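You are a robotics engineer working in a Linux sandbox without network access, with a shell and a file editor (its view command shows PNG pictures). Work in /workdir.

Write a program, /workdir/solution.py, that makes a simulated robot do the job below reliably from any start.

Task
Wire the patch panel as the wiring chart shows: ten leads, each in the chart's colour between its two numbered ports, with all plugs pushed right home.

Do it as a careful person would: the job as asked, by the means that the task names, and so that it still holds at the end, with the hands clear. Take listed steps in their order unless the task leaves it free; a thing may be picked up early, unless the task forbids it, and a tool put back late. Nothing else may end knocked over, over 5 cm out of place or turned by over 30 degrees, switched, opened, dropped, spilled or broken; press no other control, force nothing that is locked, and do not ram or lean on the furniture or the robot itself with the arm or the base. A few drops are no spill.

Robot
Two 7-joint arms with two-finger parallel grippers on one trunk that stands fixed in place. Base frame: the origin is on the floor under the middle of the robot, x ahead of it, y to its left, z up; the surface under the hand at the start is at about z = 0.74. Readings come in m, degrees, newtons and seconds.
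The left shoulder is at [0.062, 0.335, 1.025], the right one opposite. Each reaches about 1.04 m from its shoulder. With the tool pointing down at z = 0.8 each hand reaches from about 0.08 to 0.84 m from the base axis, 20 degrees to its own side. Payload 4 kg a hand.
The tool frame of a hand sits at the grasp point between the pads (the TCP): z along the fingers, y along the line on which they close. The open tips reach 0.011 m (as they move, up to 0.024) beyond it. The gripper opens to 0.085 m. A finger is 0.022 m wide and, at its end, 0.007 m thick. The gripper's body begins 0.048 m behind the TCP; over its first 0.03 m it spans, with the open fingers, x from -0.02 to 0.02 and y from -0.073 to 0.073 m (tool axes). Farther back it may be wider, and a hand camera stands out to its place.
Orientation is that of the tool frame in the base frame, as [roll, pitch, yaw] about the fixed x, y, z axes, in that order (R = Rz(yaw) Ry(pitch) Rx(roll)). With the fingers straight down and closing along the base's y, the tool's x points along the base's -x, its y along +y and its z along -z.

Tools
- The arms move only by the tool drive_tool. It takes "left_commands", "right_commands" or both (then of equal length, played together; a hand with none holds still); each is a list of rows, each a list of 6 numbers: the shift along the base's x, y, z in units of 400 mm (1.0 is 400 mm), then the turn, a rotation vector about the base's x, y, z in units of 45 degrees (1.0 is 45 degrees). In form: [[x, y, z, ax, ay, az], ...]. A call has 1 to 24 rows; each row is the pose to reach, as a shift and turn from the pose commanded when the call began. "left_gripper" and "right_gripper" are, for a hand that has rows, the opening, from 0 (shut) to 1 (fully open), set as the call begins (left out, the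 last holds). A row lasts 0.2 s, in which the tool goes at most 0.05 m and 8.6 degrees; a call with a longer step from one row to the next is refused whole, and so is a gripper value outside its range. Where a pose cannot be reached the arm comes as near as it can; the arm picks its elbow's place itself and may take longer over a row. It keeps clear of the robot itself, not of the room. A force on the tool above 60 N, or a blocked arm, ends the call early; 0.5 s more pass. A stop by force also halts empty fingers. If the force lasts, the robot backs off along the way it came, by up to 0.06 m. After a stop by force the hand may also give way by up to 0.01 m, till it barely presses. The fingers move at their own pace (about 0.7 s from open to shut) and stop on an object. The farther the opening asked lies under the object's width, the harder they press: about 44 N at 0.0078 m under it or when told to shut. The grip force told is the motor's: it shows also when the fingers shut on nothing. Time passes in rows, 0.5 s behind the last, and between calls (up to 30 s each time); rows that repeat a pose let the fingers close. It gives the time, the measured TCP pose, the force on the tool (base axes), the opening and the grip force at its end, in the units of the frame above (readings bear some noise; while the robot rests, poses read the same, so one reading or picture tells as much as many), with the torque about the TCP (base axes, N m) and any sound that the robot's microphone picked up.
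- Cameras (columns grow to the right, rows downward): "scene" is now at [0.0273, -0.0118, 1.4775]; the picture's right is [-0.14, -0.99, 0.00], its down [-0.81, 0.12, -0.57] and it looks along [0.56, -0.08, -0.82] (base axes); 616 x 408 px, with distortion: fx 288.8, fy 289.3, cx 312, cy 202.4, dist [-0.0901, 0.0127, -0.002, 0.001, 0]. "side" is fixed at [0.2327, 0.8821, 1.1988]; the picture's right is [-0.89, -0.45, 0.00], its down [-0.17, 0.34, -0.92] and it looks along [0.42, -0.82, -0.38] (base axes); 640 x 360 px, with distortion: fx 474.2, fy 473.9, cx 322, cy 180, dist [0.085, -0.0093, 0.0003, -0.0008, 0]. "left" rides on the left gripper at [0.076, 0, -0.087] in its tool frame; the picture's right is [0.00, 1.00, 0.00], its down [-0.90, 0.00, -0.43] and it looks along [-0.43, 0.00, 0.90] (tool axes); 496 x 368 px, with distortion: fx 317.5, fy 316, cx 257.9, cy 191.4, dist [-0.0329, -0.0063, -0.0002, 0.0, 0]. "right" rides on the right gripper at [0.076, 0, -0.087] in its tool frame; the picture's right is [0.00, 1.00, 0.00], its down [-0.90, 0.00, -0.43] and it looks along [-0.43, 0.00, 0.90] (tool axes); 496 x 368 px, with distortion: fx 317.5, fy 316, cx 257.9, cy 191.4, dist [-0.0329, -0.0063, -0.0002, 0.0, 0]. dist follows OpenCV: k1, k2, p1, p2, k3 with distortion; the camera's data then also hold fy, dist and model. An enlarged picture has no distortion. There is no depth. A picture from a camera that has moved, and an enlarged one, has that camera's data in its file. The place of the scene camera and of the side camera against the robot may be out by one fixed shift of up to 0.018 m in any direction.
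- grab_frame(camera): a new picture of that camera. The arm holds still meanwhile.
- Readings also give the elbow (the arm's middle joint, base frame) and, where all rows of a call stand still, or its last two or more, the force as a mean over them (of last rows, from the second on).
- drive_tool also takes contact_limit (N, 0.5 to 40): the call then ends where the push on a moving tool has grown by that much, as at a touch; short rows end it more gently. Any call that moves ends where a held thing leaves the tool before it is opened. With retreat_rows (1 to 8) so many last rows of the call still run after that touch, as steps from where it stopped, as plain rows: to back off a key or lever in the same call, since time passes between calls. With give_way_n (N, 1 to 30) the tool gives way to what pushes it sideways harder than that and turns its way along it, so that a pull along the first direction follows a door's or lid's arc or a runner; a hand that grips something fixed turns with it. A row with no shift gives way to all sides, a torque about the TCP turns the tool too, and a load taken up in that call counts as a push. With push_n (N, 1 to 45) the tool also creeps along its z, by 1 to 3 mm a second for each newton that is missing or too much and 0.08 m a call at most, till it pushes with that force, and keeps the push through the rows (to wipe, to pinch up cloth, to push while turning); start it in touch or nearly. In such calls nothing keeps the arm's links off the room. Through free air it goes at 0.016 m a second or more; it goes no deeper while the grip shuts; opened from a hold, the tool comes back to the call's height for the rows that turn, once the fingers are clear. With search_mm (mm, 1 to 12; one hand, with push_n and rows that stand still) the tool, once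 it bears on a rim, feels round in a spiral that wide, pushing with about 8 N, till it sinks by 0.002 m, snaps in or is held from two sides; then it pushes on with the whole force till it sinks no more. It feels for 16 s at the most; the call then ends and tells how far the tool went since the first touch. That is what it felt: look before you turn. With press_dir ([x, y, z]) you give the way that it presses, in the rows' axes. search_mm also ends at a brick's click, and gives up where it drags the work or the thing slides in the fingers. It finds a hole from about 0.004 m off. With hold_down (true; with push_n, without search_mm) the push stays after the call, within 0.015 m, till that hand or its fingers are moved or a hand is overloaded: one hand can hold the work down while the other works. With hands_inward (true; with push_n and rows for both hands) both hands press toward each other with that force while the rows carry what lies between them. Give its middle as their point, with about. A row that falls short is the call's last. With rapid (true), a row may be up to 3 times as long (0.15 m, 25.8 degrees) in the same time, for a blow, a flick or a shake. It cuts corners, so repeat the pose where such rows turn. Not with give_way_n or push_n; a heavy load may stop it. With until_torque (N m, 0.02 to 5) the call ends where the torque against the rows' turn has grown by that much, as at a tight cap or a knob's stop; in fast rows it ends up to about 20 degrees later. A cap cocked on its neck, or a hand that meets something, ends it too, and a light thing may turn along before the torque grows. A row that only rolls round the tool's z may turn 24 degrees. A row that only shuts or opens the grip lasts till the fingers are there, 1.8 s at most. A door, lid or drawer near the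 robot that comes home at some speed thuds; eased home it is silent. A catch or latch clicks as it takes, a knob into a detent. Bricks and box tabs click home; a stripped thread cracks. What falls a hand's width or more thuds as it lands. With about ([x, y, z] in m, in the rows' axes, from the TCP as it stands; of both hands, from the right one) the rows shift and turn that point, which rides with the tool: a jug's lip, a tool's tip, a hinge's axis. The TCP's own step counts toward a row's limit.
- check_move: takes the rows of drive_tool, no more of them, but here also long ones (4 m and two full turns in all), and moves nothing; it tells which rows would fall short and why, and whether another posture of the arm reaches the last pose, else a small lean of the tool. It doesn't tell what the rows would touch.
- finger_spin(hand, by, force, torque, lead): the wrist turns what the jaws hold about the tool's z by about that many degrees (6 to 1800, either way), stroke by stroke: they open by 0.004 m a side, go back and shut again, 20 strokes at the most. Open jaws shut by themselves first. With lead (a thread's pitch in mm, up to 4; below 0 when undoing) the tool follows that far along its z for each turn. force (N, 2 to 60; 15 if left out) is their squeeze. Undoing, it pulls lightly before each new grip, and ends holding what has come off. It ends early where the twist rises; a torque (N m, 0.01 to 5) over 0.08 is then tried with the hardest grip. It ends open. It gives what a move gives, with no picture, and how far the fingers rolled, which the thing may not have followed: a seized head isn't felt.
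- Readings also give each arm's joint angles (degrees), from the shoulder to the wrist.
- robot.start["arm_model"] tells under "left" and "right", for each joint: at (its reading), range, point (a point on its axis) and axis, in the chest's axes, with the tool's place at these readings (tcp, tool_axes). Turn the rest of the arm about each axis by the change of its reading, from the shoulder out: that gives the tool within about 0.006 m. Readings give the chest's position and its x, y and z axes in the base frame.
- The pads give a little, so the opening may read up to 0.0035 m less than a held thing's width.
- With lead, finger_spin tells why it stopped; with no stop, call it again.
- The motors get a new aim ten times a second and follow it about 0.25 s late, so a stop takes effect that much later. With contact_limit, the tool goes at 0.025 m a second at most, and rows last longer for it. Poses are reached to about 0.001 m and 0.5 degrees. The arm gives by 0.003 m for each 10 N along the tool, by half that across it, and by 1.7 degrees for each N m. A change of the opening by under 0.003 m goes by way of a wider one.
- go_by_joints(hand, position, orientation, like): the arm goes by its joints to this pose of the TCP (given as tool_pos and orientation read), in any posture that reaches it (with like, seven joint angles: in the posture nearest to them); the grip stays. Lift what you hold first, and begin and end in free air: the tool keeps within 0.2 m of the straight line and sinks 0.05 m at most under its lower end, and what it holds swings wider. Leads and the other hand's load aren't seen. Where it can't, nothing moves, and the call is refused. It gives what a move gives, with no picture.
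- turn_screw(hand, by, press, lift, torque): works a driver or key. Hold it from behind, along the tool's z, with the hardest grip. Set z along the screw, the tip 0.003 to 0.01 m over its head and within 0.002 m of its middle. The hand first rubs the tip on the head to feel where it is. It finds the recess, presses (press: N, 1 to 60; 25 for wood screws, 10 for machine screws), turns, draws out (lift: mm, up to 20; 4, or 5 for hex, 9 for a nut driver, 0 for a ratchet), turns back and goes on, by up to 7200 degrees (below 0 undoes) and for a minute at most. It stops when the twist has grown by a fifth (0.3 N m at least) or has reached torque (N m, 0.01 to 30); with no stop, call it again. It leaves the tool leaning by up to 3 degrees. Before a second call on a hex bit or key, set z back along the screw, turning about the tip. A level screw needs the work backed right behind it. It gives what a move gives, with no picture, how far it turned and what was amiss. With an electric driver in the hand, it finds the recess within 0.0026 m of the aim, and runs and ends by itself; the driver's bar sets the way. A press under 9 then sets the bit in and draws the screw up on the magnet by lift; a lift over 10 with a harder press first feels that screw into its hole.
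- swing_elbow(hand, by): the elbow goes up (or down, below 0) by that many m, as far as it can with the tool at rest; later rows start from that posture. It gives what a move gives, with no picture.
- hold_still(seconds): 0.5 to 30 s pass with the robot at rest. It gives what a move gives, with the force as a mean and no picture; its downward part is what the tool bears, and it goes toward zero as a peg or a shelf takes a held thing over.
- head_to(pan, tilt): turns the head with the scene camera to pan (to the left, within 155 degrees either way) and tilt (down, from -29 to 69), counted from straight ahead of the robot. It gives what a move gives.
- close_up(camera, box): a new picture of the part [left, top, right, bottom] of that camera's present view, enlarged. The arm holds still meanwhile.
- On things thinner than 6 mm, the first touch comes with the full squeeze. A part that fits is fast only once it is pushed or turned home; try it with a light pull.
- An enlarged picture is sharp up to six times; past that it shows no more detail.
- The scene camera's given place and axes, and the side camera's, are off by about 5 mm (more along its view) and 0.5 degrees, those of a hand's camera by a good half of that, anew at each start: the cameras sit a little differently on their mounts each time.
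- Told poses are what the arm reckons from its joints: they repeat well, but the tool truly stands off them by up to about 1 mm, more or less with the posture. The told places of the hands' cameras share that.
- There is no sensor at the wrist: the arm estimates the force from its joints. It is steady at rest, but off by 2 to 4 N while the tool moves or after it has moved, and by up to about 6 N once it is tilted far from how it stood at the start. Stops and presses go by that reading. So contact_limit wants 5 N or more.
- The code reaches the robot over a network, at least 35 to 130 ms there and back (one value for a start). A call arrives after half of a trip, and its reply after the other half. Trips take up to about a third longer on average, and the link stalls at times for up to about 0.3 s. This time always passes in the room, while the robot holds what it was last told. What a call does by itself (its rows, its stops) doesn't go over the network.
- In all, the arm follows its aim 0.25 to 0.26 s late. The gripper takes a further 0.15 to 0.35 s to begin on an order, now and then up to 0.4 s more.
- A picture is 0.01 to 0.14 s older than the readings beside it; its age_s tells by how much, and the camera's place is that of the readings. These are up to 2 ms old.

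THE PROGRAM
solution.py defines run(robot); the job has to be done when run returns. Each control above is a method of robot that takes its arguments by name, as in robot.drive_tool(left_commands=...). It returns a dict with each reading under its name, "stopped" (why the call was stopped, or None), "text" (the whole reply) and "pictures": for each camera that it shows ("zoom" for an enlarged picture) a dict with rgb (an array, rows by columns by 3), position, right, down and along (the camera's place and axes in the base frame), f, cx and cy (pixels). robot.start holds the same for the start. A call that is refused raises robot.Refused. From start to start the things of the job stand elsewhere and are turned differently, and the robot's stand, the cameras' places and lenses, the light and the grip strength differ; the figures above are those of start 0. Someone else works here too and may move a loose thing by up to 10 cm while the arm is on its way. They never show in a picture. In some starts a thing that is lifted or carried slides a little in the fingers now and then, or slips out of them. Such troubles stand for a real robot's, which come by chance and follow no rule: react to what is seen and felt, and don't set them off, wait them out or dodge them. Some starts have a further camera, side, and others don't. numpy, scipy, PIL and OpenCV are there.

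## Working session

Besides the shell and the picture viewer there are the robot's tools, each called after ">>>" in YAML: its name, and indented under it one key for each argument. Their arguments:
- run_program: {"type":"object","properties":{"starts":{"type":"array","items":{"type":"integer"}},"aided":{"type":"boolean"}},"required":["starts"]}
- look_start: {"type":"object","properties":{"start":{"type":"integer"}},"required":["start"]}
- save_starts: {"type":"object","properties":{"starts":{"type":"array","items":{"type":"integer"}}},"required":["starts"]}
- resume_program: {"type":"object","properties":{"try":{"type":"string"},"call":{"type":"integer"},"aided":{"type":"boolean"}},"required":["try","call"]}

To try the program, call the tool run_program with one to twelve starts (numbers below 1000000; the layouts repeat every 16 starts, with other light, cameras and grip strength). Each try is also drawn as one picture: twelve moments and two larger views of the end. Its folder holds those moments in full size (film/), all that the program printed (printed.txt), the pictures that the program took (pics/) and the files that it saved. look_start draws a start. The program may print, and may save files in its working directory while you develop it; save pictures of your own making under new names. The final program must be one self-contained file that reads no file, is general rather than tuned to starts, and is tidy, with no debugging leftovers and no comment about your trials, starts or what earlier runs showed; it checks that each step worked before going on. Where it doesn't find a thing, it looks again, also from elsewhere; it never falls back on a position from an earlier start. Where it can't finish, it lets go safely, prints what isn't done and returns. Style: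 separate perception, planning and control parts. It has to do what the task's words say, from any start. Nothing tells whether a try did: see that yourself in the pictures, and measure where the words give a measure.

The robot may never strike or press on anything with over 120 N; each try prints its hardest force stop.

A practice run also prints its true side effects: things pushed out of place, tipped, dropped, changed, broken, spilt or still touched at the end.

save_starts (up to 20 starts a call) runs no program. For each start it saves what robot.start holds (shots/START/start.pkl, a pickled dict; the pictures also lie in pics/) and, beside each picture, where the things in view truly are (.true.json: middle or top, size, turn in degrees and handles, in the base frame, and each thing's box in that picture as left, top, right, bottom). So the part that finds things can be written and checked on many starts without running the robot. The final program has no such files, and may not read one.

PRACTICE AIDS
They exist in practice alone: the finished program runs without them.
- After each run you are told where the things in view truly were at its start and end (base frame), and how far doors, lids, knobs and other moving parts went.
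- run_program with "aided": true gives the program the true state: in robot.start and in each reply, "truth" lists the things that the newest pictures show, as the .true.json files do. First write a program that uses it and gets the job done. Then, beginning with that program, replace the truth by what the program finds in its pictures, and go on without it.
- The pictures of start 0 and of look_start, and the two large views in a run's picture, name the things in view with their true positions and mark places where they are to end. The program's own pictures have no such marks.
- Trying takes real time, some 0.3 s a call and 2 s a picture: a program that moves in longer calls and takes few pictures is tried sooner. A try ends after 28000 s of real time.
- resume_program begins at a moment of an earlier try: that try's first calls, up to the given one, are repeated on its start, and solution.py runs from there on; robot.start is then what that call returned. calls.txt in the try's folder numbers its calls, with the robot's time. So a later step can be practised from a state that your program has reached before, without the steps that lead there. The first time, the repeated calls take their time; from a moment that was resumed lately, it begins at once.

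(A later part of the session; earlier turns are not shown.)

```bash
cd /workdir; wc -l src/*.py; cat src/p1_head.py src/p5_plan.py
```

```text
  171 src/p1_head.py
  217 src/p2_view.py
  254 src/p3_plugs.py
  284 src/p5_plan.py
  612 src/p7_control.py
 1538 total
"""Wire the patch panel as its wiring chart shows.

The program has three parts.
  Perception: finds the panel, reads the chart, calibrates the hand cameras on the sockets,
              and measures plugs on the table, in the fingers and in their sockets.
  Planning:   orders the links and chooses views, grasps, arm postures and carrying paths.
  Control:    moves the arms, checks every step and repeats the steps that failed.

Lengths are in metres and angles in degrees, in the robot's base frame.
"""
from contextlib import suppress
from dataclasses import dataclass

import cv2
import numpy as np
from scipy.optimize import least_squares
from scipy.spatial.transform import Rotation

UP = np.array([0.0, 0.0, 1.0])
SIDES = {"left": 1, "right": -1}
TABLE_Z = 0.74

# The panel: two rows of ports, numbered from the robot's left.
FIXTURE, TESTER = 0, 1
ROW_NAMES = ("FIXTURE", "TESTER")
PORTS = 12
LEADS = 10
PORT_PITCH = 0.032
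ROW_GAP = 0.09
SOCKET_RADIUS = 0.007
PANEL_DEPTH, PANEL_WIDTH, PANEL_HEIGHT = 0.16, 0.41, 0.045
CHART_LEAN = 75.0

# A plug: pin, body and strain relief, and the cable behind them.
PIN_LENGTH, PIN_RADIUS = 0.014, 0.002
BODY_LENGTH, BODY_RADIUS, RIM_RADIUS = 0.028, 0.006, 0.0054
RELIEF_LENGTH, RELIEF_RADII = 0.010, (0.0042, 0.003)
CABLE_LENGTH = 0.25

# The gripper, in its tool frame.
FULL_OPENING = 0.085
FINGER_REACH, FINGER_WIDTH, FINGER_THICKNESS = 0.0235, 0.022, 0.007
CAMERA_PLACE = np.array([0.076, 0.0, -0.087])
CAMERA_TILT = 25.5

# Lead colours as chroma: log(red / green), log(blue / green). Black is told by its darkness.
CHROMA = {"red": (0.90, -0.14), "green": (-0.70, -0.44), "blue": (-0.42, 0.55), "yellow": (0.13, -1.15)}
COLOURS = (*CHROMA, "black")


# ======================================================================================
# Geometry
# ======================================================================================

def unit(vector):
    return np.asarray(vector, float) / np.linalg.norm(vector)


def heading(azimuth, pitch=0.0):
    """The direction with this azimuth that points down by `pitch`."""
    azimuth, pitch = np.radians(azimuth), np.radians(pitch)
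    return np.array([np.cos(azimuth) * np.cos(pitch), np.sin(azimuth) * np.cos(pitch), -np.sin(pitch)])


def wrapped(angle):
    return (angle + 180.0) % 360.0 - 180.0


def ramp(value, low, high):
    return np.clip((value - low) / (high - low), 0.0, 1.0)


def turn(axis, angle):
    return Rotation.from_rotvec(np.asarray(axis, float) * angle, degrees=True).as_matrix()


def tool_frame(azimuth, pitch, bank=0.0):
    """Tool axes with the fingers along heading(azimuth, pitch), closing on a level line.

    Below a pitch of 90 the camera is on the hand's lower side. `bank` rolls the whole hand
    about the level direction of that azimuth."""
    z, x = heading(azimuth, pitch), heading(azimuth, pitch + 90.0)
    return turn(heading(azimuth), bank) @ np.column_stack([x, np.cross(z, x), z])


@dataclass
class Panel:
    """The middle of the panel's top face, and its turn."""
    centre: np.ndarray
    yaw: float

    @property
    def table_z(self):
        return self.centre[2] - PANEL_HEIGHT

    def point(self, ahead, left, up=0.0):
        return self.centre + heading(self.yaw) * ahead + heading(self.yaw + 90.0) * left + UP * up

    def local(self, points):
        return (np.asarray(points) - self.centre) @ turn(UP, self.yaw)

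    def socket(self, row, port):
        return self.point((row - 0.5) * ROW_GAP, ((PORTS + 1) / 2 - port) * PORT_PITCH)

    def sockets(self):
        return np.array([self.socket(row, port) for row in (FIXTURE, TESTER) for port in range(1, PORTS + 1)])

    def covers(self, points, margin=0.0):
        local = np.abs(self.local(points))
        return (local[..., 0] < PANEL_DEPTH / 2 + margin) & (local[..., 1] < PANEL_WIDTH / 2 + margin)

    def ground_z(self, point):
        """The height of the surface under a point."""
        return self.centre[2] if self.covers(point) else self.table_z


@dataclass
class Plug:
    """The middle of a plug's body and the direction in which its pin points."""
    colour: str
    centre: np.ndarray
    axis: np.ndarray
    score: float = 0.0

    @property
    def face(self):
        return self.centre + self.axis * BODY_LENGTH / 2

    @property
    def rear(self):
        return self.centre - self.axis * BODY_LENGTH / 2

    @property
    def tip(self):
        return self.face + self.axis * PIN_LENGTH

    @property
    def azimuth(self):
        return np.degrees(np.arctan2(self.axis[1], self.axis[0]))

    @property
    def pitch(self):
        return np.degrees(np.arcsin(-self.axis[2]))

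    def lowest(self):
        """The height of its lowest point."""
        ends = self.centre[2] - abs(self.axis[2]) * BODY_LENGTH / 2
        return min(ends - BODY_RADIUS * np.hypot(*self.axis[:2]), self.tip[2] - PIN_RADIUS / 2)

    def moved(self, position, axes):
        return Plug(self.colour, position + axes @ self.centre, axes @ self.axis, self.score)

    def seen_from(self, position, axes):
        return self.moved(-axes.T @ position, axes.T)


@dataclass(frozen=True)
class Link:
    """One line of the chart: its colour and its port in each row."""
    colour: str
    ports: tuple

    @property
    def places(self):
        """Its two sockets, by row and port."""
        return list(enumerate(self.ports))

    def __str__(self):
        return f"{self.colour} lead, TESTER {self.ports[TESTER]} to FIXTURE {self.ports[FIXTURE]}"


# ======================================================================================
# Planning
# ======================================================================================

# A plug that is to be inserted is gripped with the fingers at a slant to its pin. The hand can
# then pick it off the table, and it leans to one side, clear of the panel, when the pin points down.
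SLANT = 60.0
LEAN_AZIMUTH = 100.0
PICK_OPENING, RELEASE_OPENING = 0.028, 0.021
STRIP = -PANEL_DEPTH / 2 - 0.08

# Spheres round the hand, its camera and the wrist: x, y, z in the tool frame, and radius.
HAND_SHAPE = np.array([
    [0.085, 0.0, -0.105, 0.027], [0.0, 0.045, -0.06, 0.02], [0.0, -0.045, -0.06, 0.02],
    [0.0, 0.026, -0.025, 0.014], [0.0, -0.026, -0.025, 0.014], [0.0, 0.0, -0.10, 0.045],
    [-0.04, 0.0, -0.12, 0.025], [0.06, 0.025, -0.16, 0.028], [0.06, -0.025, -0.16, 0.028],
    [0.0, 0.0, -0.16, 0.05], [0.0, 0.0, -0.23, 0.05], [0.0, 0.0, -0.31, 0.05]])


class Kinematics:
    """One arm as a shoulder, an elbow and a wrist, with the lengths of the robot's own model."""

    def __init__(self, start, hand):
        model = start["arm_model"][hand]
        shoulder, elbow, wrist, tcp = (np.array(point) for point in (*model["point"][1::2], model["tcp"]))
        self.shoulder = np.array(start["chest position"]) + shoulder @ np.array(start["chest axes"])
        self.upper, self.fore, self.hand = (np.linalg.norm(link) for link in (elbow - shoulder, wrist - elbow, tcp - wrist))
        self.limits = np.array(model["range"])
        self.side = SIDES[hand]

    def posture(self, pose):
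        """Joint angles for a pose, clear of their limits and with the upper arm not upright; None if there are none."""
        options = [self.solve(pose, heading(90.0 * self.side, -up)) for up in (48.0, 40.0, 32.0, 58.0, 24.0, 70.0)]
        return max((joints for joints in options if joints is not None), key=lambda q: min(q[1], 30.0), default=None)

    def solve(self, pose, elbow_way):
        def angle(first, second, about):
            return np.degrees(np.arctan2(np.cross(first, second) @ about, first @ second))

        fingers = pose[1][:, 2]
        reach = pose[0] - fingers * self.hand - self.shoulder
        distance, line = np.linalg.norm(reach), unit(reach)
        along = (self.upper ** 2 - self.fore ** 2 + distance ** 2) / (2 * distance)
        if distance > self.upper + self.fore - 0.015 or along >= self.upper:
            return None
        elbow = line * along + unit(elbow_way - line * (elbow_way @ line)) * np.sqrt(self.upper ** 2 - along ** 2)
        upper, fore = unit(elbow), unit(reach - elbow)
        lift, bend, nod = unit(np.cross(UP, upper)), unit(np.cross(upper, fore)), unit(np.cross(fore, fingers))
        joints = np.array([angle(heading(90.0), lift, -UP), angle(UP, upper, lift), angle(lift, bend, upper),
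                           angle(upper, fore, bend), angle(bend, nod, fore), angle(fore, fingers, nod),
                           angle(nod, -pose[1][:, 1], fingers)])
        if abs(joints[4]) > 120.0:
            joints[4:] = wrapped(joints[4:] * [1, -1, 1] + [180.0, 0.0, 180.0])
        joints[::2] *= self.side
        room = np.minimum(joints - self.limits[:, 0], self.limits[:, 1] - joints).min()
        return joints if room > 4.0 else None


def clearance(pose, panel, filled=()):
    """The room between the hand and the table, the panel, the chart and the inserted plugs."""
    centres, radii = panel.local(pose[0] + HAND_SHAPE[:, :3] @ pose[1].T), HAND_SHAPE[:, 3]

    def to_box(points, low, high):
        return np.linalg.norm(np.maximum(0.0, np.maximum(np.subtract(low, points), np.subtract(points, high))), axis=1)

    corner = np.array([PANEL_DEPTH / 2, PANEL_WIDTH / 2, 0.0])
    upright = centres - np.outer(centres[:, 2] + PANEL_HEIGHT, [1 / np.tan(np.radians(CHART_LEAN)), 0, 0])
    gaps = [centres[:, 2] + PANEL_HEIGHT, to_box(centres, -corner - UP, corner),
            to_box(upright, [0.10, -0.235, -1.0], [0.3, 0.235, 0.27])]
    for row, port in filled:
        foot = panel.local(panel.socket(row, port))
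        gaps.append(to_box(centres, foot, foot + UP * (BODY_LENGTH + RELIEF_LENGTH)) - BODY_RADIUS)
    return (np.min(gaps, axis=0) - radii).min()


def fingers_fit(pose, panel, filled=()):
    """Whether the open fingers can come down to a pose past the panel's edge and the inserted plugs."""
    outer = PICK_OPENING / 2 + FINGER_THICKNESS
    points = pose[0] + np.array([[x * FINGER_WIDTH, side * (outer + bulge), FINGER_REACH - back]
                                 for x in (-0.5, 0.0, 0.5) for side in (-1, 1)
                                 for back, bulge in ((0.0, 0.0), (0.01, 0.0), (0.02, 0.006), (0.035, 0.009))]) @ pose[1].T
    heights = points[:, 2] - panel.centre[2]
    low = points[heights < BODY_LENGTH + RELIEF_LENGTH]
    gaps = [np.linalg.norm((low - panel.socket(*place))[:, :2], axis=1) for place in filled]
    return not (panel.covers(points[heights < 0.0], 0.004).any() or np.any(np.less(gaps, BODY_RADIUS + 0.004)))


def plan_order(links):
    """Which hand does which link, and in what order.

    The work goes from the middle of the panel outwards, so that each hand leans over empty ports."""
    links = sorted(links, key=lambda link: sum(link.ports))
    half = len(links) // 2
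    left, right = [("left", link) for link in links[half - 1::-1]], [("right", link) for link in links[half:]]
    return left[:1] + right + left[1:]


def viewpoint(target, azimuth, pitch, distance, aside=0.0):
    """The pose from which the hand camera sees `target` above the fingers."""
    axes = tool_frame(azimuth, pitch)
    camera = target - heading(azimuth, pitch - CAMERA_TILT + 12.0) * distance + axes[:, 1] * aside
    return camera - axes @ CAMERA_PLACE, axes


@dataclass
class Grasp:
    """A plug, the pose in which the hand grips it, and whether it can be inserted from that grip."""
    plug: Plug
    pose: tuple
    inserts: bool = False

    @property
    def held(self):
        """The plug in the tool frame."""
        return self.plug.seen_from(*self.pose)

    def footprint(self):
        """Points that the lowest parts of the fingers sweep as they come down and close."""
        position, axes = self.pose
        edge = np.array([position + axes @ [x, 0.0, FINGER_REACH] for x in np.linspace(-0.5, 0.5, 23) * FINGER_WIDTH])
        edge = edge[edge[:, 2] < edge[:, 2].min() + 0.0045]
        ahead, aside = heading(self.plug.azimuth), heading(self.plug.azimuth + 90.0)
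        span = (edge - edge[0]) @ ahead
        offsets = np.arange(BODY_RADIUS + 0.0025, PICK_OPENING / 2 + FINGER_THICKNESS + 0.002, 0.001)
        points = np.array([edge[0] + ahead * a + aside * b for b in np.r_[-offsets, offsets]
                           for a in np.arange(span.min() - 0.003, span.max() + 0.003, 0.001)])
        points[:, 2] = edge[:, 2].min()
        return points


def plugging_grasp(plug):
    """The grasp for inserting. The body sticks out beyond the fingers, so that it can be pushed home."""
    axes = tool_frame(plug.azimuth, plug.pitch + SLANT)
    axis = axes.T @ plug.axis
    under = np.cross([0, 1, 0], axis)
    corner = np.array([FINGER_WIDTH / 2, 0.0, FINGER_REACH])
    face = axis * ((corner * [-1, 1, 1]) @ axis + 0.004) + under * (corner @ under - 0.0047)
    return Grasp(plug, (plug.face - axes @ face, axes), inserts=True)


def moving_grasps(plug, depth):
    """Grasps for shifting a plug, the steepest first. The fingers end `depth` below the plug's middle."""
    azimuth = plug.azimuth + (0.0 if abs(wrapped(plug.azimuth - 180.0)) < 110.0 else 180.0)
    grasps = []
    for pitch in (90.0, 78.0, 102.0, 66.0, 114.0):
        axes = tool_frame(azimuth, pitch)
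        lowest = axes @ [np.sign(90.0 - pitch) * FINGER_WIDTH / 2, 0.0, FINGER_REACH]
        back = heading(azimuth) * np.sign(90.0 - pitch) * 0.004
        grasps.append(Grasp(plug, (plug.centre - back - UP * depth - lowest, axes)))
    return grasps


def shifted_plugs(plug):
    """Places near a plug to which it can be drawn without pushing its cable, the nearest first."""
    ahead, aside = heading(plug.azimuth), heading(plug.azimuth + 90.0)
    shifts = [(a, b) for a in np.arange(0.0, 0.11, 0.01) for b in np.arange(-0.07, 0.071, 0.01) if np.hypot(a, b) > 0.015]
    return [Plug(plug.colour, plug.centre + ahead * a + aside * b, plug.axis)
            for a, b in sorted(shifts, key=lambda shift: np.hypot(*shift))]


def holding(held, tip, axes):
    """The pose with these axes that brings the held plug's tip to a point."""
    return tip - axes @ held.tip, axes


def raised(pose, height):
    return pose[0] + UP * height, pose[1]


def backed(pose, distance, height):
    """A pose drawn back along the fingers and raised."""
    return pose[0] - pose[1][:, 2] * distance + UP * height, pose[1]


def lowest_finger(pose):
    """The height of the fingers' lowest corner."""
    return pose[0][2] + pose[1][2, 2] * FINGER_REACH - abs(pose[1][2, 0]) * FINGER_WIDTH / 2


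def azimuth_of(axes):
    """The azimuth of tool axes made by tool_frame."""
    return np.degrees(np.arctan2(-axes[0, 1], axes[1, 1]))


def slant_of(held):
    return np.degrees(np.arctan2(-held.axis[0], held.axis[2]))


def lift_paths(pose, held, panel, side):
    """Ways to lift a lead and let it hang over the strip in front of the panel; the later need less reach."""
    left = np.clip(panel.local(pose[0])[1], -0.33, 0.33)
    for pitch in (85.0, 70.0):
        axes = tool_frame(azimuth_of(pose[1]), pitch)
        for shift in np.linspace(0.0, 0.2 * side - left, 5):
            yield [raised(pose, 0.03), (pose[0] + heading(panel.yaw + 90.0) * shift / 2 + UP * 0.16, axes),
                   holding(held, panel.point(STRIP, left + shift, 0.245), axes)]


def laying_path(held, panel, port, side):
    """Takes a hanging lead towards a TESTER socket so that its other plug comes to lie in front of the panel."""
    left = panel.local(panel.socket(TESTER, port))[1]
    stations = ((STRIP, 0.14, 0.245, 110.0, 85.0, 0.0), (STRIP + 0.005, 0.11, 0.215, 90.0, 115.0, 10.0),
                (STRIP + 0.01, 0.10, 0.185, 85.0, 145.0, 20.0), (STRIP + 0.05, 0.085, 0.115, 85.0, 150.0, 20.0),
                (-0.035, 0.08, 0.055, 92.0, 150.0, 10.0))
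    return [holding(held, panel.point(ahead, left + side * aside, up),
                    tool_frame(panel.yaw + side * azimuth, pitch, -side * bank))
            for ahead, aside, up, azimuth, pitch, bank in stations]


def closing_path(pose, held, panel, port, side):
    """Takes a lead's second plug from where it lies to the panel's front edge, turning its pin down."""
    left = panel.local(panel.socket(FIXTURE, port))[1]
    stations = ((-0.125, 0.04, 0.02, 120.0, 100.0), (-0.11, 0.025, 0.025, 102.0, 135.0))
    lift = 0.05 if panel.covers(pose[0], 0.02) else 0.025
    return [raised(pose, lift)] + [
        holding(held, panel.point(ahead, left + side * aside, up), tool_frame(panel.yaw + side * azimuth, pitch))
        for ahead, aside, up, azimuth, pitch in stations]


def entry_points(panel, row, port, side):
    """The way of a pin to a socket, from the place where the hold on the plug is checked.

    Finished leads arch sideways over the TESTER row. The plug comes in low from the free side,
    so that it pushes them aside and does not press one down onto the socket."""
    ahead, left, _ = panel.local(panel.socket(row, port))
    stations = (((-0.045, 0.075, 0.022), (-0.012, 0.065, 0.007), (0.0, 0.03, 0.006)) if row == TESTER
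                else ((-0.055, 0.015, 0.025), (0.0, 0.0, 0.014)))
    return [panel.point(ahead + a, left + side * b, up) for a, b, up in (*stations, (0.0, 0.0, 0.006))]


def upright(held, tip, panel, side):
    """The pose that points the held plug straight down, with its tip at a point."""
    pitch = 90.0 + np.clip(slant_of(held), SLANT - 20.0, SLANT + 6.0)
    return holding(held, tip, tool_frame(panel.yaw + side * LEAN_AZIMUTH, pitch))


def insertable(held, panel):
    """Whether a held plug can be set upright with enough of its pin below the fingers."""
    tip = np.zeros(3)
    return -23.0 < slant_of(held) - SLANT < 11.0 and lowest_finger(upright(held, tip, panel, 1)) > 0.009


def handy_paths(pose, held, panel, anchor, side):
    """Ways to lay a half-plugged lead's free plug where it is easy to take: in front of the panel and along it."""
    plug = held.moved(*pose)
    ahead, left, _ = panel.local(anchor)
    azimuth = azimuth_of(pose[1]) + (0.0 if held.axis[0] < 0 else 180.0)
    pitch = np.degrees(np.arctan2(-plug.axis[2], plug.axis @ heading(azimuth)))
    wanted = wrapped(panel.yaw + 110.0 * side - azimuth)
    height = panel.centre[2] + 0.06 if panel.covers(plug.centre, 0.03) else plug.centre[2] + 0.025
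    above = raised(pose, max(0.01, height - plug.centre[2]))
    level = turn(heading(azimuth + 90.0), np.clip(pitch, 0.0, 20.0) - pitch)
    for share in (1.0, 0.6, 0.3, 0.0):
        for axes in (turn(UP, wanted * share) @ level @ pose[1], turn(UP, wanted * share) @ pose[1]):
            centre = panel.point(-0.14, left + side * (0.05 if ahead > 0 else 0.13))
            goal = centre - axes @ held.centre, axes
            goal = raised(goal, panel.table_z + 0.001 - min(held.moved(*goal).lowest(), lowest_finger(goal)))
            yield [above, raised(goal, above[0][2] - goal[0][2]), goal]


def staging_path(held, panel, side):
    """Lays a hanging lead straight along the front of the panel, where either hand can take it."""
    facing = -np.sign(held.axis[0])
    final = facing * slant_of(held) - 90.0
    stations = ((-0.08, 0.235, 30.0), (-0.05, 0.18, 25.0), (0.03, 0.11, 12.0 + final / 2), (0.11, 0.02, final),
                (0.145, BODY_RADIUS - PANEL_HEIGHT + 0.004, final))
    poses = []
    for left, up, lean in stations:
        axes = tool_frame(panel.yaw + 90.0 * side * facing, 90.0 + lean * facing)
        poses.append((panel.point(STRIP, side * left, up) - axes @ held.centre, axes))
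    return poses


def rows_through(start, poses, step, swing=7.0):
    """Poses at small, even intervals along straight lines from `start` through `poses`."""
    rows = []
    for (first, first_axes), (last, last_axes) in zip([start] + poses, poses):
        rotation = Rotation.from_matrix(last_axes @ first_axes.T).as_rotvec(degrees=True)
        count = max(1, int(np.ceil(max(np.linalg.norm(last - first) / step, np.linalg.norm(rotation) / swing))))
        rows += [(first + (last - first) * k / count, turn(rotation, k / count) @ first_axes)
                 for k in range(1, count + 1)]
    return rows
```

```bash
cd /workdir; cat src/p7_control.py
```

```text
# ======================================================================================
# Control
# ======================================================================================

class Setback(Exception):
    """A step has not worked."""


def close_up(robot, camera, pixel, size, zoom):
    half = size / zoom / 2
    middle = np.clip(pixel, half, size - half)
    return robot.close_up(camera=camera, box=[*(middle - half).tolist(), *(middle + half).tolist()])["pictures"]["zoom"]


class Arm:
    """One arm with its gripper and its camera."""

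    def __init__(self, robot, hand):
        self.robot, self.hand, self.side = robot, hand, SIDES[hand]
        self.kinematics = Kinematics(robot.start, hand)
        self.reading = robot.start
        self.lens = View(robot.start["pictures"][hand])
        self.aim = self.pose      # the pose that the arm is told to hold: the next rows count from it
        self.trim = np.zeros(6)   # the correction of its camera's mounting
        self.panel = None         # the panel as this arm has measured it
        self.held = None          # the plug in its fingers, in the tool frame
        self.snapped = False      # whether a plug has been heard to snap in

    def read(self, name):
        return self.reading[f"{self.hand}_{name}"]

    @property
    def pose(self):
        axes = Rotation.from_euler("xyz", self.read("orientation"), degrees=True).as_matrix()
        return np.array(self.read("tool_pos")), axes

    def reaches(self, *poses):
        return all(self.kinematics.posture(pose) is not None for pose in poses)

    def take_reply(self, reply, goal):
        """Takes in the reply to a move; True if it ended at its goal."""
        self.reading = reply
        self.snapped |= "snap" in str(reply.get("heard"))
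        arrived = not reply["stopped"] and np.linalg.norm(self.pose[0] - goal[0]) < 0.003
        self.aim = goal if arrived else self.pose
        return arrived

    def check_stop(self):
        if self.reading["stopped"]:
            raise Setback(f"the {self.hand} arm was stopped ({self.reading['stopped'].split(';')[0]})")

    def drive(self, poses, opening=None, **options):
        """One call of the robot's drive through these poses; True if it ended at the last."""
        position, axes = self.aim
        rows = [[*(place - position) / 0.4, *Rotation.from_matrix(goal @ axes.T).as_rotvec(degrees=True) / 45.0]
                for place, goal in poses]
        options[f"{self.hand}_commands"] = np.array(rows).tolist()
        if opening is not None:
            options[f"{self.hand}_gripper"] = opening / FULL_OPENING
        return self.take_reply(self.robot.drive_tool(**options), poses[-1])

    def move(self, *poses, opening=None, step=0.03, rest=1):
        """Moves through free air along straight lines."""
        rows = rows_through(self.aim, list(poses), step) + [poses[-1]] * rest
        for first in range(0, len(rows), 24):
            part = rows[first:first + 24]
            if not self.drive(part, opening):
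                self.check_stop()
                self.drive(rows_through(self.aim, part[-1:], step) + part[-1:])
                self.check_stop()
            if np.linalg.norm(self.pose[0] - part[-1][0]) > 0.012:
                raise Setback(f"the {self.hand} arm fell short of its aim")

    def swing(self, pose):
        """Moves by the joints into a posture with room to move on; False if the robot finds no way."""
        joints = self.kinematics.posture(pose)
        like = {} if joints is None else {"like": joints.tolist()}
        orientation = Rotation.from_matrix(pose[1]).as_euler("xyz", degrees=True).tolist()
        try:
            reply = self.robot.go_by_joints(hand=self.hand, position=pose[0].tolist(), orientation=orientation, **like)
        except self.robot.Refused:
            return False
        self.take_reply(reply, pose)
        self.check_stop()
        return True

    def travel(self, pose):
        """Goes a long way, high above the work."""
        if not self.swing(pose):
            halfway = (self.aim[0] + pose[0]) / 2, tool_frame(180.0, 90.0)
            if not self.swing(halfway):
                self.move(halfway)
            if not self.swing(pose):
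                self.move(pose)

    def rise(self, height):
        if self.aim[0][2] < height - 0.005:
            self.move(raised(self.aim, height - self.aim[0][2]), rest=0)

    def go(self, pose, opening=None):
        """Goes straight to a pose that is near, or else up, across and down."""
        joints = self.kinematics.posture(pose)
        alike = joints is not None and np.abs(joints - self.read("joint angles")).max() < 35.0
        parallel = np.abs(pose[1] - self.aim[1]).max() < 0.15
        if np.linalg.norm((pose[0] - self.aim[0])[:2]) > 0.11 or not (alike or parallel):
            height = TABLE_Z + PANEL_HEIGHT + 0.125
            self.rise(height)
            self.travel(raised(pose, max(0.0, height - pose[0][2])))
        self.move(pose, opening=opening)

    def feel(self, pose, limit):
        """Moves slowly towards a pose until something resists; True if it did."""
        return not self.drive(rows_through(self.aim, [pose], 0.004)[:24], contact_limit=limit)

    def press(self, force, **options):
        """Pushes straight down with this force."""
        self.drive([self.aim] * 4, push_n=force, press_dir=[0.0, 0.0, -1.0], **options)
        self.aim = self.pose

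    def holds_plug(self):
        return -0.0025 < self.read("width") - 2 * BODY_RADIUS < 0.0015 and self.read("grasp_force") > 10.0

    def close_on(self, held):
        self.drive([self.aim], 0.0)
        if not self.holds_plug():
            raise Setback("the fingers did not close on the plug alone")
        self.held = held

    def release(self, opening):
        self.held = None
        self.drive([self.aim], opening)

    def look(self, target=None, zoom=1.0):
        """A picture from the hand's camera, enlarged round a point if one is given."""
        if target is None:
            return View(self.robot.grab_frame(camera=self.hand)["pictures"][self.hand], self.trim)
        position, axes = self.pose
        x, y, z = (target - position - axes @ CAMERA_PLACE) @ axes @ turn([0, 1, 0], -CAMERA_TILT)
        pixel = self.lens.middle + self.lens.focal * [y / z, -x / z]
        return View(close_up(self.robot, self.hand, pixel, self.lens.size, zoom), self.trim)


@dataclass
class Seat:
    """A plug in its socket: its colour, the hand's pose as it pushed, and what is known of the push."""
    colour: str
    pose: tuple
    pushes: int = 0
    snapped: bool = False
    home: bool = False

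    def is_home(self, gap):
        """Judges a measured gap. A black plug is measured less exactly, so it must have snapped and had two pushes."""
        if self.snapped and self.pushes > 1:
            return gap < (0.003 if self.colour == "black" else 0.0011)
        return self.colour != "black" and gap < 0.0007


class Job:
    """The wiring, step by step."""

    # Where a loose plug is looked for: ahead of and outward from the panel's middle, and the camera's distance.
    ZONES = {"side": (-0.09, 0.36, 0.40), "front": (-0.13, 0.06, 0.34), "panel": (-0.03, 0.06, 0.34),
             "back": (0.08, 0.38, 0.36)}

    def __init__(self, robot):
        self.robot = robot
        self.troubles = (Setback, robot.Refused)
        self.arms = {hand: Arm(robot, hand) for hand in SIDES}
        self.links = []
        self.seats = {}      # the filled sockets, by row and port
        self.tried = []      # where plugs were tried for the present link
        self.zone = "side"   # where its lead is most likely to be

    def other(self, arm):
        return next(other for other in self.arms.values() if other is not arm)

    def usable(self, arm, *poses):
        return arm.reaches(*poses) and all(clearance(pose, arm.panel, self.seats) > 0.0 for pose in poses)

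    def park(self, arm):
        arm.go((np.array([0.40, 0.5 * arm.side, 1.08]), tool_frame(180.0, 115.0)))

    def stand_aside(self, arm):
        """Keeps an idle arm on its own side, out of the other's way."""
        if arm.panel.local(arm.pose[0])[1] * arm.side < 0.3 or arm.pose[0][2] < arm.panel.centre[2] + 0.1:
            ahead, outward, distance = self.ZONES["side"]
            pose = self.outlook(arm, arm.panel.point(ahead, outward * arm.side, -PANEL_HEIGHT), distance)
            self.park(arm) if pose is None else arm.go(pose)

    # ---- getting to know the bench --------------------------------------------------

    def survey(self):
        """Finds the panel and reads the chart with the head's camera."""
        panel = None
        for pan, tilt in ((5.0, 50.0), (0.0, 42.0), (18.0, 52.0), (-15.0, 52.0), (5.0, 60.0)):
            self.robot.head_to(pan=pan, tilt=tilt)
            scene = View(self.robot.grab_frame(camera="scene")["pictures"]["scene"])
            panel = find_panel(scene, (0.56, 0.05), (0.22, 0.35), 0.002)
            for zoom in (2.5, 2.0) if panel else ():
                picture = close_up(self.robot, "scene", scene.project(chart_plane(panel)[0]), scene.size, zoom)
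                self.links = read_chart(View(picture), panel) or []
                if self.links:
                    return panel
        raise Setback("the chart could not be read" if panel else "the panel was not found")

    def calibrate(self, arm, rough):
        """Measures the panel and the hand camera's mounting from three sides."""
        for distance in (0.33, 0.37, 0.30):
            arm.go(viewpoint(rough.point(0.0, 0.02 * arm.side), rough.yaw + 180.0, 115.0, distance))
            first = arm.look()
            panel = find_panel(first, rough.centre, (0.06, 0.06), 0.0015)
            if panel is None:
                continue
            pictures = [first.picture]
            panel, trim, _ = calibrate(pictures, panel, np.zeros(6))
            for left, pitch in ((0.09, 105.0), (0.13, 150.0)):
                pose = panel.point(-0.015, left * arm.side, 0.085), tool_frame(panel.yaw + 95.0 * arm.side, pitch)
                arm.go(pose) if len(pictures) == 1 else arm.move(pose)
                pictures.append(arm.look().picture)
            for _ in range(2):
                panel, trim, counts = calibrate(pictures, panel, trim)
            if min(counts) >= 6:
                arm.panel, arm.trim = panel, trim
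                return
        raise Setback(f"the {arm.hand} camera did not see the sockets")

    def prepare(self):
        for arm in self.arms.values():
            arm.rise(1.08)
            self.park(arm)
        rough = self.survey()
        for arm in self.arms.values():
            self.calibrate(arm, rough)
            self.stand_aside(arm)

    # ---- finding plugs --------------------------------------------------------------

    def viewpoints(self, arm, target, azimuth, distance, asides, pitches):
        """The first set of viewpoints for a target that the arm can take; None if there is none."""
        options = ([viewpoint(target, azimuth, pitch, distance + further, aside) for aside in asides]
                   for further in (0.0, 0.04, 0.08) for pitch in pitches)
        return next((poses for poses in options if self.usable(arm, *poses)), None)

    def outlook(self, arm, target, distance, azimuth=180.0):
        poses = self.viewpoints(arm, target, arm.panel.yaw + azimuth, distance, [0.0], (100.0, 90.0, 80.0, 70.0))
        return poses and poses[0]

    def candidates(self, arm, colour, ahead, left, distance, azimuth=180.0):
        """What looks like unplugged plugs of this colour round a place, and the map that shows them."""
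        target = arm.panel.point(ahead, left, -PANEL_HEIGHT)
        pose = self.outlook(arm, target, distance, azimuth)
        if pose is None:
            return [], None
        arm.go(pose, PICK_OPENING)
        table = TableMap(arm.look(), arm.panel, target, (distance * 1.1, distance * 1.4), arm.panel.covers(target))
        taken = [arm.panel.socket(*place) for place, seat in self.seats.items() if seat.colour == colour]
        return [plug for plug in table.plugs(colour)
                if all(np.linalg.norm(plug.centre - socket) > 0.02 for socket in taken)], table

    def inspect(self, arm, guess):
        """Measures a plug from close by; returns it with the views, or None if there is no plug to take."""
        azimuth = guess.azimuth + (0.0 if abs(wrapped(guess.azimuth - 180.0)) < 110.0 else 180.0)
        pitches = (90.0, 80.0, 100.0, 70.0, 112.0, 125.0)
        poses = (self.viewpoints(arm, guess.centre, azimuth, 0.19, (0.03, -0.03), pitches)
                 or self.viewpoints(arm, guess.centre, 180.0, 0.19, (0.03, -0.03), pitches))
        if poses is None:
            return None
        arm.go(poses[0])
        first = arm.look(guess.centre, 2.0)
        guess = nearest_plug(first, arm.panel, guess)
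        if guess is None:
            return None
        arm.move(poses[1])
        views = first, arm.look(guess.centre, 2.5)
        plug = measure_lying_plug(views, guess, arm.panel)
        return (plug, views) if plug.score > 0.55 and abs(plug.pitch) < 70.0 else None

    def tries_at(self, plug, radius=0.012):
        return sum(np.linalg.norm(plug.centre - place) < radius for place in self.tried)

    def awkwardness(self, arm, plug, table):
        crowding = table.at(table.clutter, plugging_grasp(plug).footprint(), 0.0).mean()
        wrist_turn = abs(wrapped(plug.azimuth - 160.0 * arm.side)) / 180.0
        return 0.4 * self.tries_at(plug, 0.03) + 0.7 * wrist_turn + crowding - plug.score

    def find_loose_plug(self, arm, colour):
        """Looks in the likeliest zone, then everywhere else.

        Returns the arm that found a plug, the plug, its views and the map round it."""
        other = self.other(arm)
        places = [(arm, "side"), (arm, "front"), (other, "side"), (other, "front"),
                  (arm, "panel"), (other, "panel"), (arm, "back"), (other, "back")]
        places.sort(key=lambda place: place != (arm, self.zone))
        for looker, zone in places + places:
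            self.stand_aside(self.other(looker))
            ahead, outward, distance = self.ZONES[zone]
            for _ in range(3):
                plugs, table = self.candidates(looker, colour, ahead, outward * looker.side, distance)
                plugs = [plug for plug in plugs if self.tries_at(plug) < 4]
                if not plugs:
                    break
                guess = min(plugs, key=lambda plug: self.awkwardness(looker, plug, table))
                found = self.inspect(looker, guess)
                if found:
                    return looker, *found, table
                self.tried += [guess.centre] * 2
        raise Setback(f"no loose {colour} lead was found")

    def find_free_end(self, arm, colour, anchor):
        """The free plug of the lead whose other plug is in the socket `anchor`, with its views.

        None unless it lies on the table."""
        left = arm.panel.local(anchor)[1]
        likeliest = arm.panel.point(-0.14, left + 0.03 * arm.side, -PANEL_HEIGHT)
        for ahead, outward, distance, azimuth in ((-0.14, 0.03, 0.22, 145.0), (-0.14, 0.0, 0.34, 180.0),
                                                  (-0.11, 0.15, 0.34, 180.0)):
            plugs, _ = self.candidates(arm, colour, ahead, left + outward * arm.side, distance, azimuth * arm.side)
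            for guess in sorted(plugs, key=lambda plug: np.linalg.norm(plug.centre - likeliest) - 0.2 * plug.score)[:3]:
                found = np.linalg.norm(guess.centre - anchor) < CABLE_LENGTH + 0.04 and self.inspect(arm, guess)
                if found:
                    return found
        return None

    # ---- taking and moving plugs ----------------------------------------------------

    def grip(self, arm, grasp):
        """Comes down on a lying plug and closes the fingers on it."""
        self.tried.append(grasp.plug.centre)
        by_panel = arm.panel.covers(grasp.plug.centre, 0.045)
        arm.move(raised(grasp.pose, 0.05), raised(grasp.pose, 0.05 if by_panel else 0.013), opening=PICK_OPENING)
        if arm.feel(grasp.pose, 9.0) and arm.pose[0][2] > grasp.pose[0][2] + 0.0012:
            raise Setback("something lies under the fingers")
        arm.close_on(grasp.held)

    def put_down(self, arm, pose):
        arm.move(raised(pose, 0.008))
        arm.feel(pose, 8.0)
        arm.release(PICK_OPENING)
        arm.move(raised(arm.aim, 0.05), rest=0)

    def lift_path(self, arm, pose, held):
        return next((path for path in lift_paths(pose, held, arm.panel, arm.side) if arm.reaches(*path)), None)

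    def handy_path(self, arm, pose, held, anchor):
        paths = handy_paths(pose, held, arm.panel, anchor, arm.side)
        return next((path for path in paths if arm.reaches(*path) and self.usable(arm, path[-1])), None)

    def lift(self, arm):
        path = self.lift_path(arm, arm.aim, arm.held)
        if path is None:
            raise Setback(f"the {arm.hand} arm cannot lift the lead from there")
        self.zone = "front"
        arm.move(*path, rest=0)

    def stage(self, arm):
        """Lays the held lead out in front of the panel."""
        self.lift(arm)
        path = staging_path(arm.held, arm.panel, arm.side)
        arm.travel(path[0])
        arm.move(path[0], rest=4)
        arm.move(*path[1:-1], step=0.02, rest=0)
        self.put_down(arm, raised(path[-1], -0.003))

    def lay_handy(self, arm, anchor):
        """Lays the held end of a half-plugged lead where it is easy to take."""
        path = self.handy_path(arm, arm.aim, arm.held, anchor)
        if path is None:
            raise Setback(f"the {arm.hand} arm cannot lay the plug down")
        arm.move(*path[:-1], step=0.015, rest=0)
        self.put_down(arm, path[-1])

    def free_place(self, arm, grasp, table):
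        """The pose that puts a gripped plug where it can be taken for inserting; None if there is none nearby."""
        plug = grasp.plug
        for place in shifted_plugs(plug):
            goal, pose = plugging_grasp(place), (grasp.pose[0] + place.centre - plug.centre, grasp.pose[1])
            patch = level_grid(place.centre, 0.06, 0.058, 0.002, place.azimuth).reshape(-1, 3)
            offsets = patch - plug.centre
            own = (np.abs(offsets @ heading(plug.azimuth + 90.0)) < 0.009) & (offsets @ plug.axis < 0.03)
            if (table.at(table.surface, patch, False).all() and table.at(table.clutter, patch[~own], 1.0).max() < 0.4
                    and self.usable(arm, goal.pose, pose)):
                return pose
        return None

    def choose_grasp(self, arm, plug, views, can_carry):
        """The grasp for inserting if there is room for it, or else one for shifting the plug; None if neither."""
        def possible(grasp):
            return (self.usable(arm, grasp.pose, raised(grasp.pose, 0.05))
                    and fingers_fit(grasp.pose, arm.panel, self.seats) and can_carry(grasp))

        grasp, tries = plugging_grasp(plug), self.tries_at(plug)
        crowded = obstructed(views, grasp)
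        if not crowded and tries < 2 and possible(grasp):
            return grasp
        depth = 0.0017 + 0.0007 * (tries % 3) if crowded or tries else 0.0045
        return next(filter(possible, moving_grasps(plug, depth)), None)

    def take_lead(self, arm, colour):
        """Grips a loose lead of this colour by one plug, first moving it if it lies badly or out of reach."""
        for _ in range(6):
            holder, plug, views, table = self.find_loose_plug(arm, colour)
            grasp = self.choose_grasp(holder, plug, views, lambda grasp: self.lift_path(holder, grasp.pose, grasp.held))
            if grasp is None:
                self.tried += [plug.centre] * 2
                continue
            if holder is arm and grasp.inserts:
                self.grip(arm, grasp)
                return
            shift = holder is arm and self.tries_at(plug) < 3 and not arm.panel.covers(plug.centre)
            nearby = self.free_place(arm, grasp, table) if shift else None
            self.grip(holder, grasp)
            if nearby is None:
                self.stage(holder)
            else:
                arm.move(raised(grasp.pose, 0.02), raised(nearby, 0.02), step=0.015, rest=0)
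                self.put_down(arm, nearby)
        raise Setback(f"the {colour} lead could not be taken")

    def take_free_end(self, arm, colour, anchor):
        """Grips the free plug of a half-plugged lead, first moving it if it lies badly; False if it cannot."""
        for _ in range(3):
            found = self.find_free_end(arm, colour, anchor)
            grasp = found and self.tries_at(found[0], 0.02) < 3 and self.choose_grasp(
                arm, *found, lambda grasp: self.handy_path(arm, grasp.pose, grasp.held, anchor))
            if not grasp:
                break
            self.grip(arm, grasp)
            if grasp.inserts:
                return True
            self.lay_handy(arm, anchor)
        return False

    # ---- plugging in ----------------------------------------------------------------

    def check_hold(self, arm):
        """Measures where the plug now is in the fingers."""
        if not arm.holds_plug():
            raise Setback("the plug has left the fingers")
        held = measure_held_plug(arm.look(arm.held.moved(*arm.pose).centre, 4.0), arm.pose, arm.held)
        if held.score > 1.2:
            arm.held = held
        if held.score <= 1.2 or not insertable(held, arm.panel):
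            raise Setback("the plug has slid too far in the fingers")

    def insert(self, arm, row, port):
        """Brings the held plug's pin into a socket, pushes and lets go."""
        def tip_at(point):
            return upright(arm.held, point, arm.panel, arm.side)

        socket = arm.panel.socket(row, port)
        waiting, *approach = entry_points(arm.panel, row, port, arm.side)
        for search in (4.0, 6.0, 8.0):
            arm.move(tip_at(waiting))
            self.check_hold(arm)
            arm.move(*map(tip_at, approach), step=0.015)
            arm.snapped = False
            if arm.feel(tip_at(socket - UP * 0.007), 9.0):
                arm.press(15.0, search_mm=search)
            if arm.holds_plug() and arm.held.moved(*arm.pose).tip[2] < socket[2] - 0.004:
                note("entered", row, port, ((arm.held.moved(*arm.pose).tip - socket) * 1000).round(1))
                self.seats[row, port] = Seat(arm.held.colour, arm.pose)
                self.push(arm, self.seats[row, port])
                return
            arm.move(raised(arm.aim, 0.02), rest=0)
        raise Setback("the pin did not find the socket")

    def push(self, arm, seat):
        arm.held = None
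        arm.press(26.0 + 3.0 * min(seat.pushes, 2))
        seat.pose, seat.pushes, seat.snapped = arm.pose, seat.pushes + 1, seat.snapped or arm.snapped
        arm.release(RELEASE_OPENING)

    def measure_gap(self, arm, row, port):
        """How far the plug in a socket stands above its seat."""
        seat, socket = self.seats[row, port], arm.panel.socket(row, port)
        for distance, height in ((0.05, 0.015), (0.06, 0.04)):
            arm.go(backed(seat.pose, distance, height), RELEASE_OPENING)
            gap = seating_gap(arm.look(socket + UP * 0.015, 3.0), seat.colour, socket)
            if gap is not None:
                return max(gap, 0.0)
        del self.seats[row, port]
        raise Setback(f"the plug did not stay in {ROW_NAMES[row]} {port}")

    def regrip(self, arm, row, port, gap):
        """Grips a plug that stands in its socket."""
        seat, socket = self.seats[row, port], arm.panel.socket(row, port)
        pose = raised(seat.pose, socket[2] + gap + 0.005 - lowest_finger(seat.pose))
        arm.move(backed(pose, 0.03, 0.003), pose, step=0.015)
        arm.close_on(Plug(seat.colour, socket + UP * (gap + BODY_LENGTH / 2), -UP).seen_from(*arm.pose))
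        arm.snapped = False

    def unplug(self, arm, row, port, gap):
        """Draws a plug out of its socket and takes it back the way it came."""
        self.regrip(arm, row, port, gap)
        del self.seats[row, port]
        arm.move(raised(arm.aim, PIN_LENGTH + 0.006 - gap), step=0.004)
        arm.move(*(upright(arm.held, point, arm.panel, arm.side)
                   for point in reversed(entry_points(arm.panel, row, port, arm.side))), step=0.015, rest=0)

    def secure(self, arm, row, port):
        """Looks at a plug in its socket, and pushes it again with a fresh grip until it is right home.

        One that still stands proud may have a cable under it; it is drawn out and put in anew."""
        while True:
            seat = self.seats[row, port]
            gap = self.measure_gap(arm, row, port)
            seat.home = seat.is_home(gap)
            if seat.home:
                return
            if seat.pushes > 2:
                self.unplug(arm, row, port, gap)
                raise Setback(f"the plug would not go home in {ROW_NAMES[row]} {port}")
            self.regrip(arm, row, port, gap)
            self.push(arm, seat)

    # ---- whole links ----------------------------------------------------------------

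    def filled(self, link):
        """The link's sockets that hold a plug, the latest first."""
        return [place for place in reversed(self.seats) if place in link.places]

    def is_done(self, link):
        return all(place in self.seats and self.seats[place].home for place in link.places)

    def plug_first_end(self, arm, link):
        """Lays the held lead over the panel's front edge and plugs it into the TESTER row."""
        self.tried, self.zone = [], "front"
        path = laying_path(arm.held, arm.panel, link.ports[TESTER], arm.side)
        arm.move(*path[:3], rest=3)
        arm.move(*path[3:], step=0.02, rest=0)
        self.insert(arm, TESTER, link.ports[TESTER])

    def start_link(self, arm, link):
        self.take_lead(arm, link.colour)
        self.stand_aside(self.other(arm))
        self.lift(arm)
        arm.travel(laying_path(arm.held, arm.panel, link.ports[TESTER], arm.side)[0])
        self.plug_first_end(arm, link)

    def finish_link(self, arm, link, first):
        """Plugs in a lead's free end. If that lies where it cannot be taken, the lead is laid anew."""
        self.stand_aside(self.other(arm))
        if self.take_free_end(arm, link.colour, arm.panel.socket(*first)):
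            row, port = next(place for place in link.places if place != first)
            self.seats[first].home = False
            arm.move(*closing_path(arm.aim, arm.held, arm.panel, port, arm.side), step=0.02, rest=0)
            self.insert(arm, row, port)
        else:
            print(f"{link}: the free plug cannot be taken where it lies, so the lead is laid anew")
            self.unplug(arm, *first, self.measure_gap(arm, *first))
            arm.move(*laying_path(arm.held, arm.panel, link.ports[TESTER], arm.side)[::-1], step=0.02, rest=4)
            self.plug_first_end(arm, link)

    def advance(self, arm, link):
        """Plugs in one more end of a link, and makes sure that what is plugged in is home."""
        filled = self.filled(link)
        if not filled:
            self.start_link(arm, link)
        elif len(filled) == 1:
            self.finish_link(arm, link, filled[0])
        for place in self.filled(link):
            if not self.seats[place].home:
                self.secure(arm, *place)
        arm.move(backed(arm.aim, 0.04, 0.045), rest=0)

    def recover(self, arm, link):
        """Lays down what the hand still holds, opens the fingers and lifts them clear."""
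        def loaded():
            return arm.held is not None and arm.read("width") > 0.002

        filled = self.filled(link)
        with suppress(*self.troubles):
            if loaded():
                self.lay_handy(arm, arm.panel.socket(*filled[0])) if filled else self.stage(arm)
        with suppress(*self.troubles):
            if loaded():
                arm.move(raised(arm.aim, min(0.0, arm.panel.ground_z(arm.aim[0]) + 0.05 - lowest_finger(arm.aim))))
        with suppress(*self.troubles):
            if arm.read("width") < 0.02 or arm.pose[0][2] < arm.panel.centre[2] + 0.1:
                arm.release(PICK_OPENING)
                arm.move(backed(arm.aim, 0.04, 0.02), rest=0)

    def wire(self, arm, link):
        self.tried, self.zone = [], "side"
        for _ in range(12):
            try:
                self.advance(arm, link)
            except self.troubles as trouble:
                print(f"{link}: {trouble}")
                for each in self.arms.values():
                    self.recover(each, link)
            if self.is_done(link):
                return

    def run(self):
        try:
            self.prepare()
        except self.troubles as trouble:
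            print(f"Not done: nothing is wired, because {trouble}.")
        else:
            for hand, link in plan_order(self.links):
                self.wire(self.arms[hand], link)
            missing = [link for link in self.links if not self.is_done(link)]
            print("\n".join(f"Not done: {link}." for link in missing) or "All ten leads are wired and pushed home.")
        for arm in self.arms.values():
            with suppress(*self.troubles):
                self.park(arm)


def run(robot):
    Job(robot).run()
```

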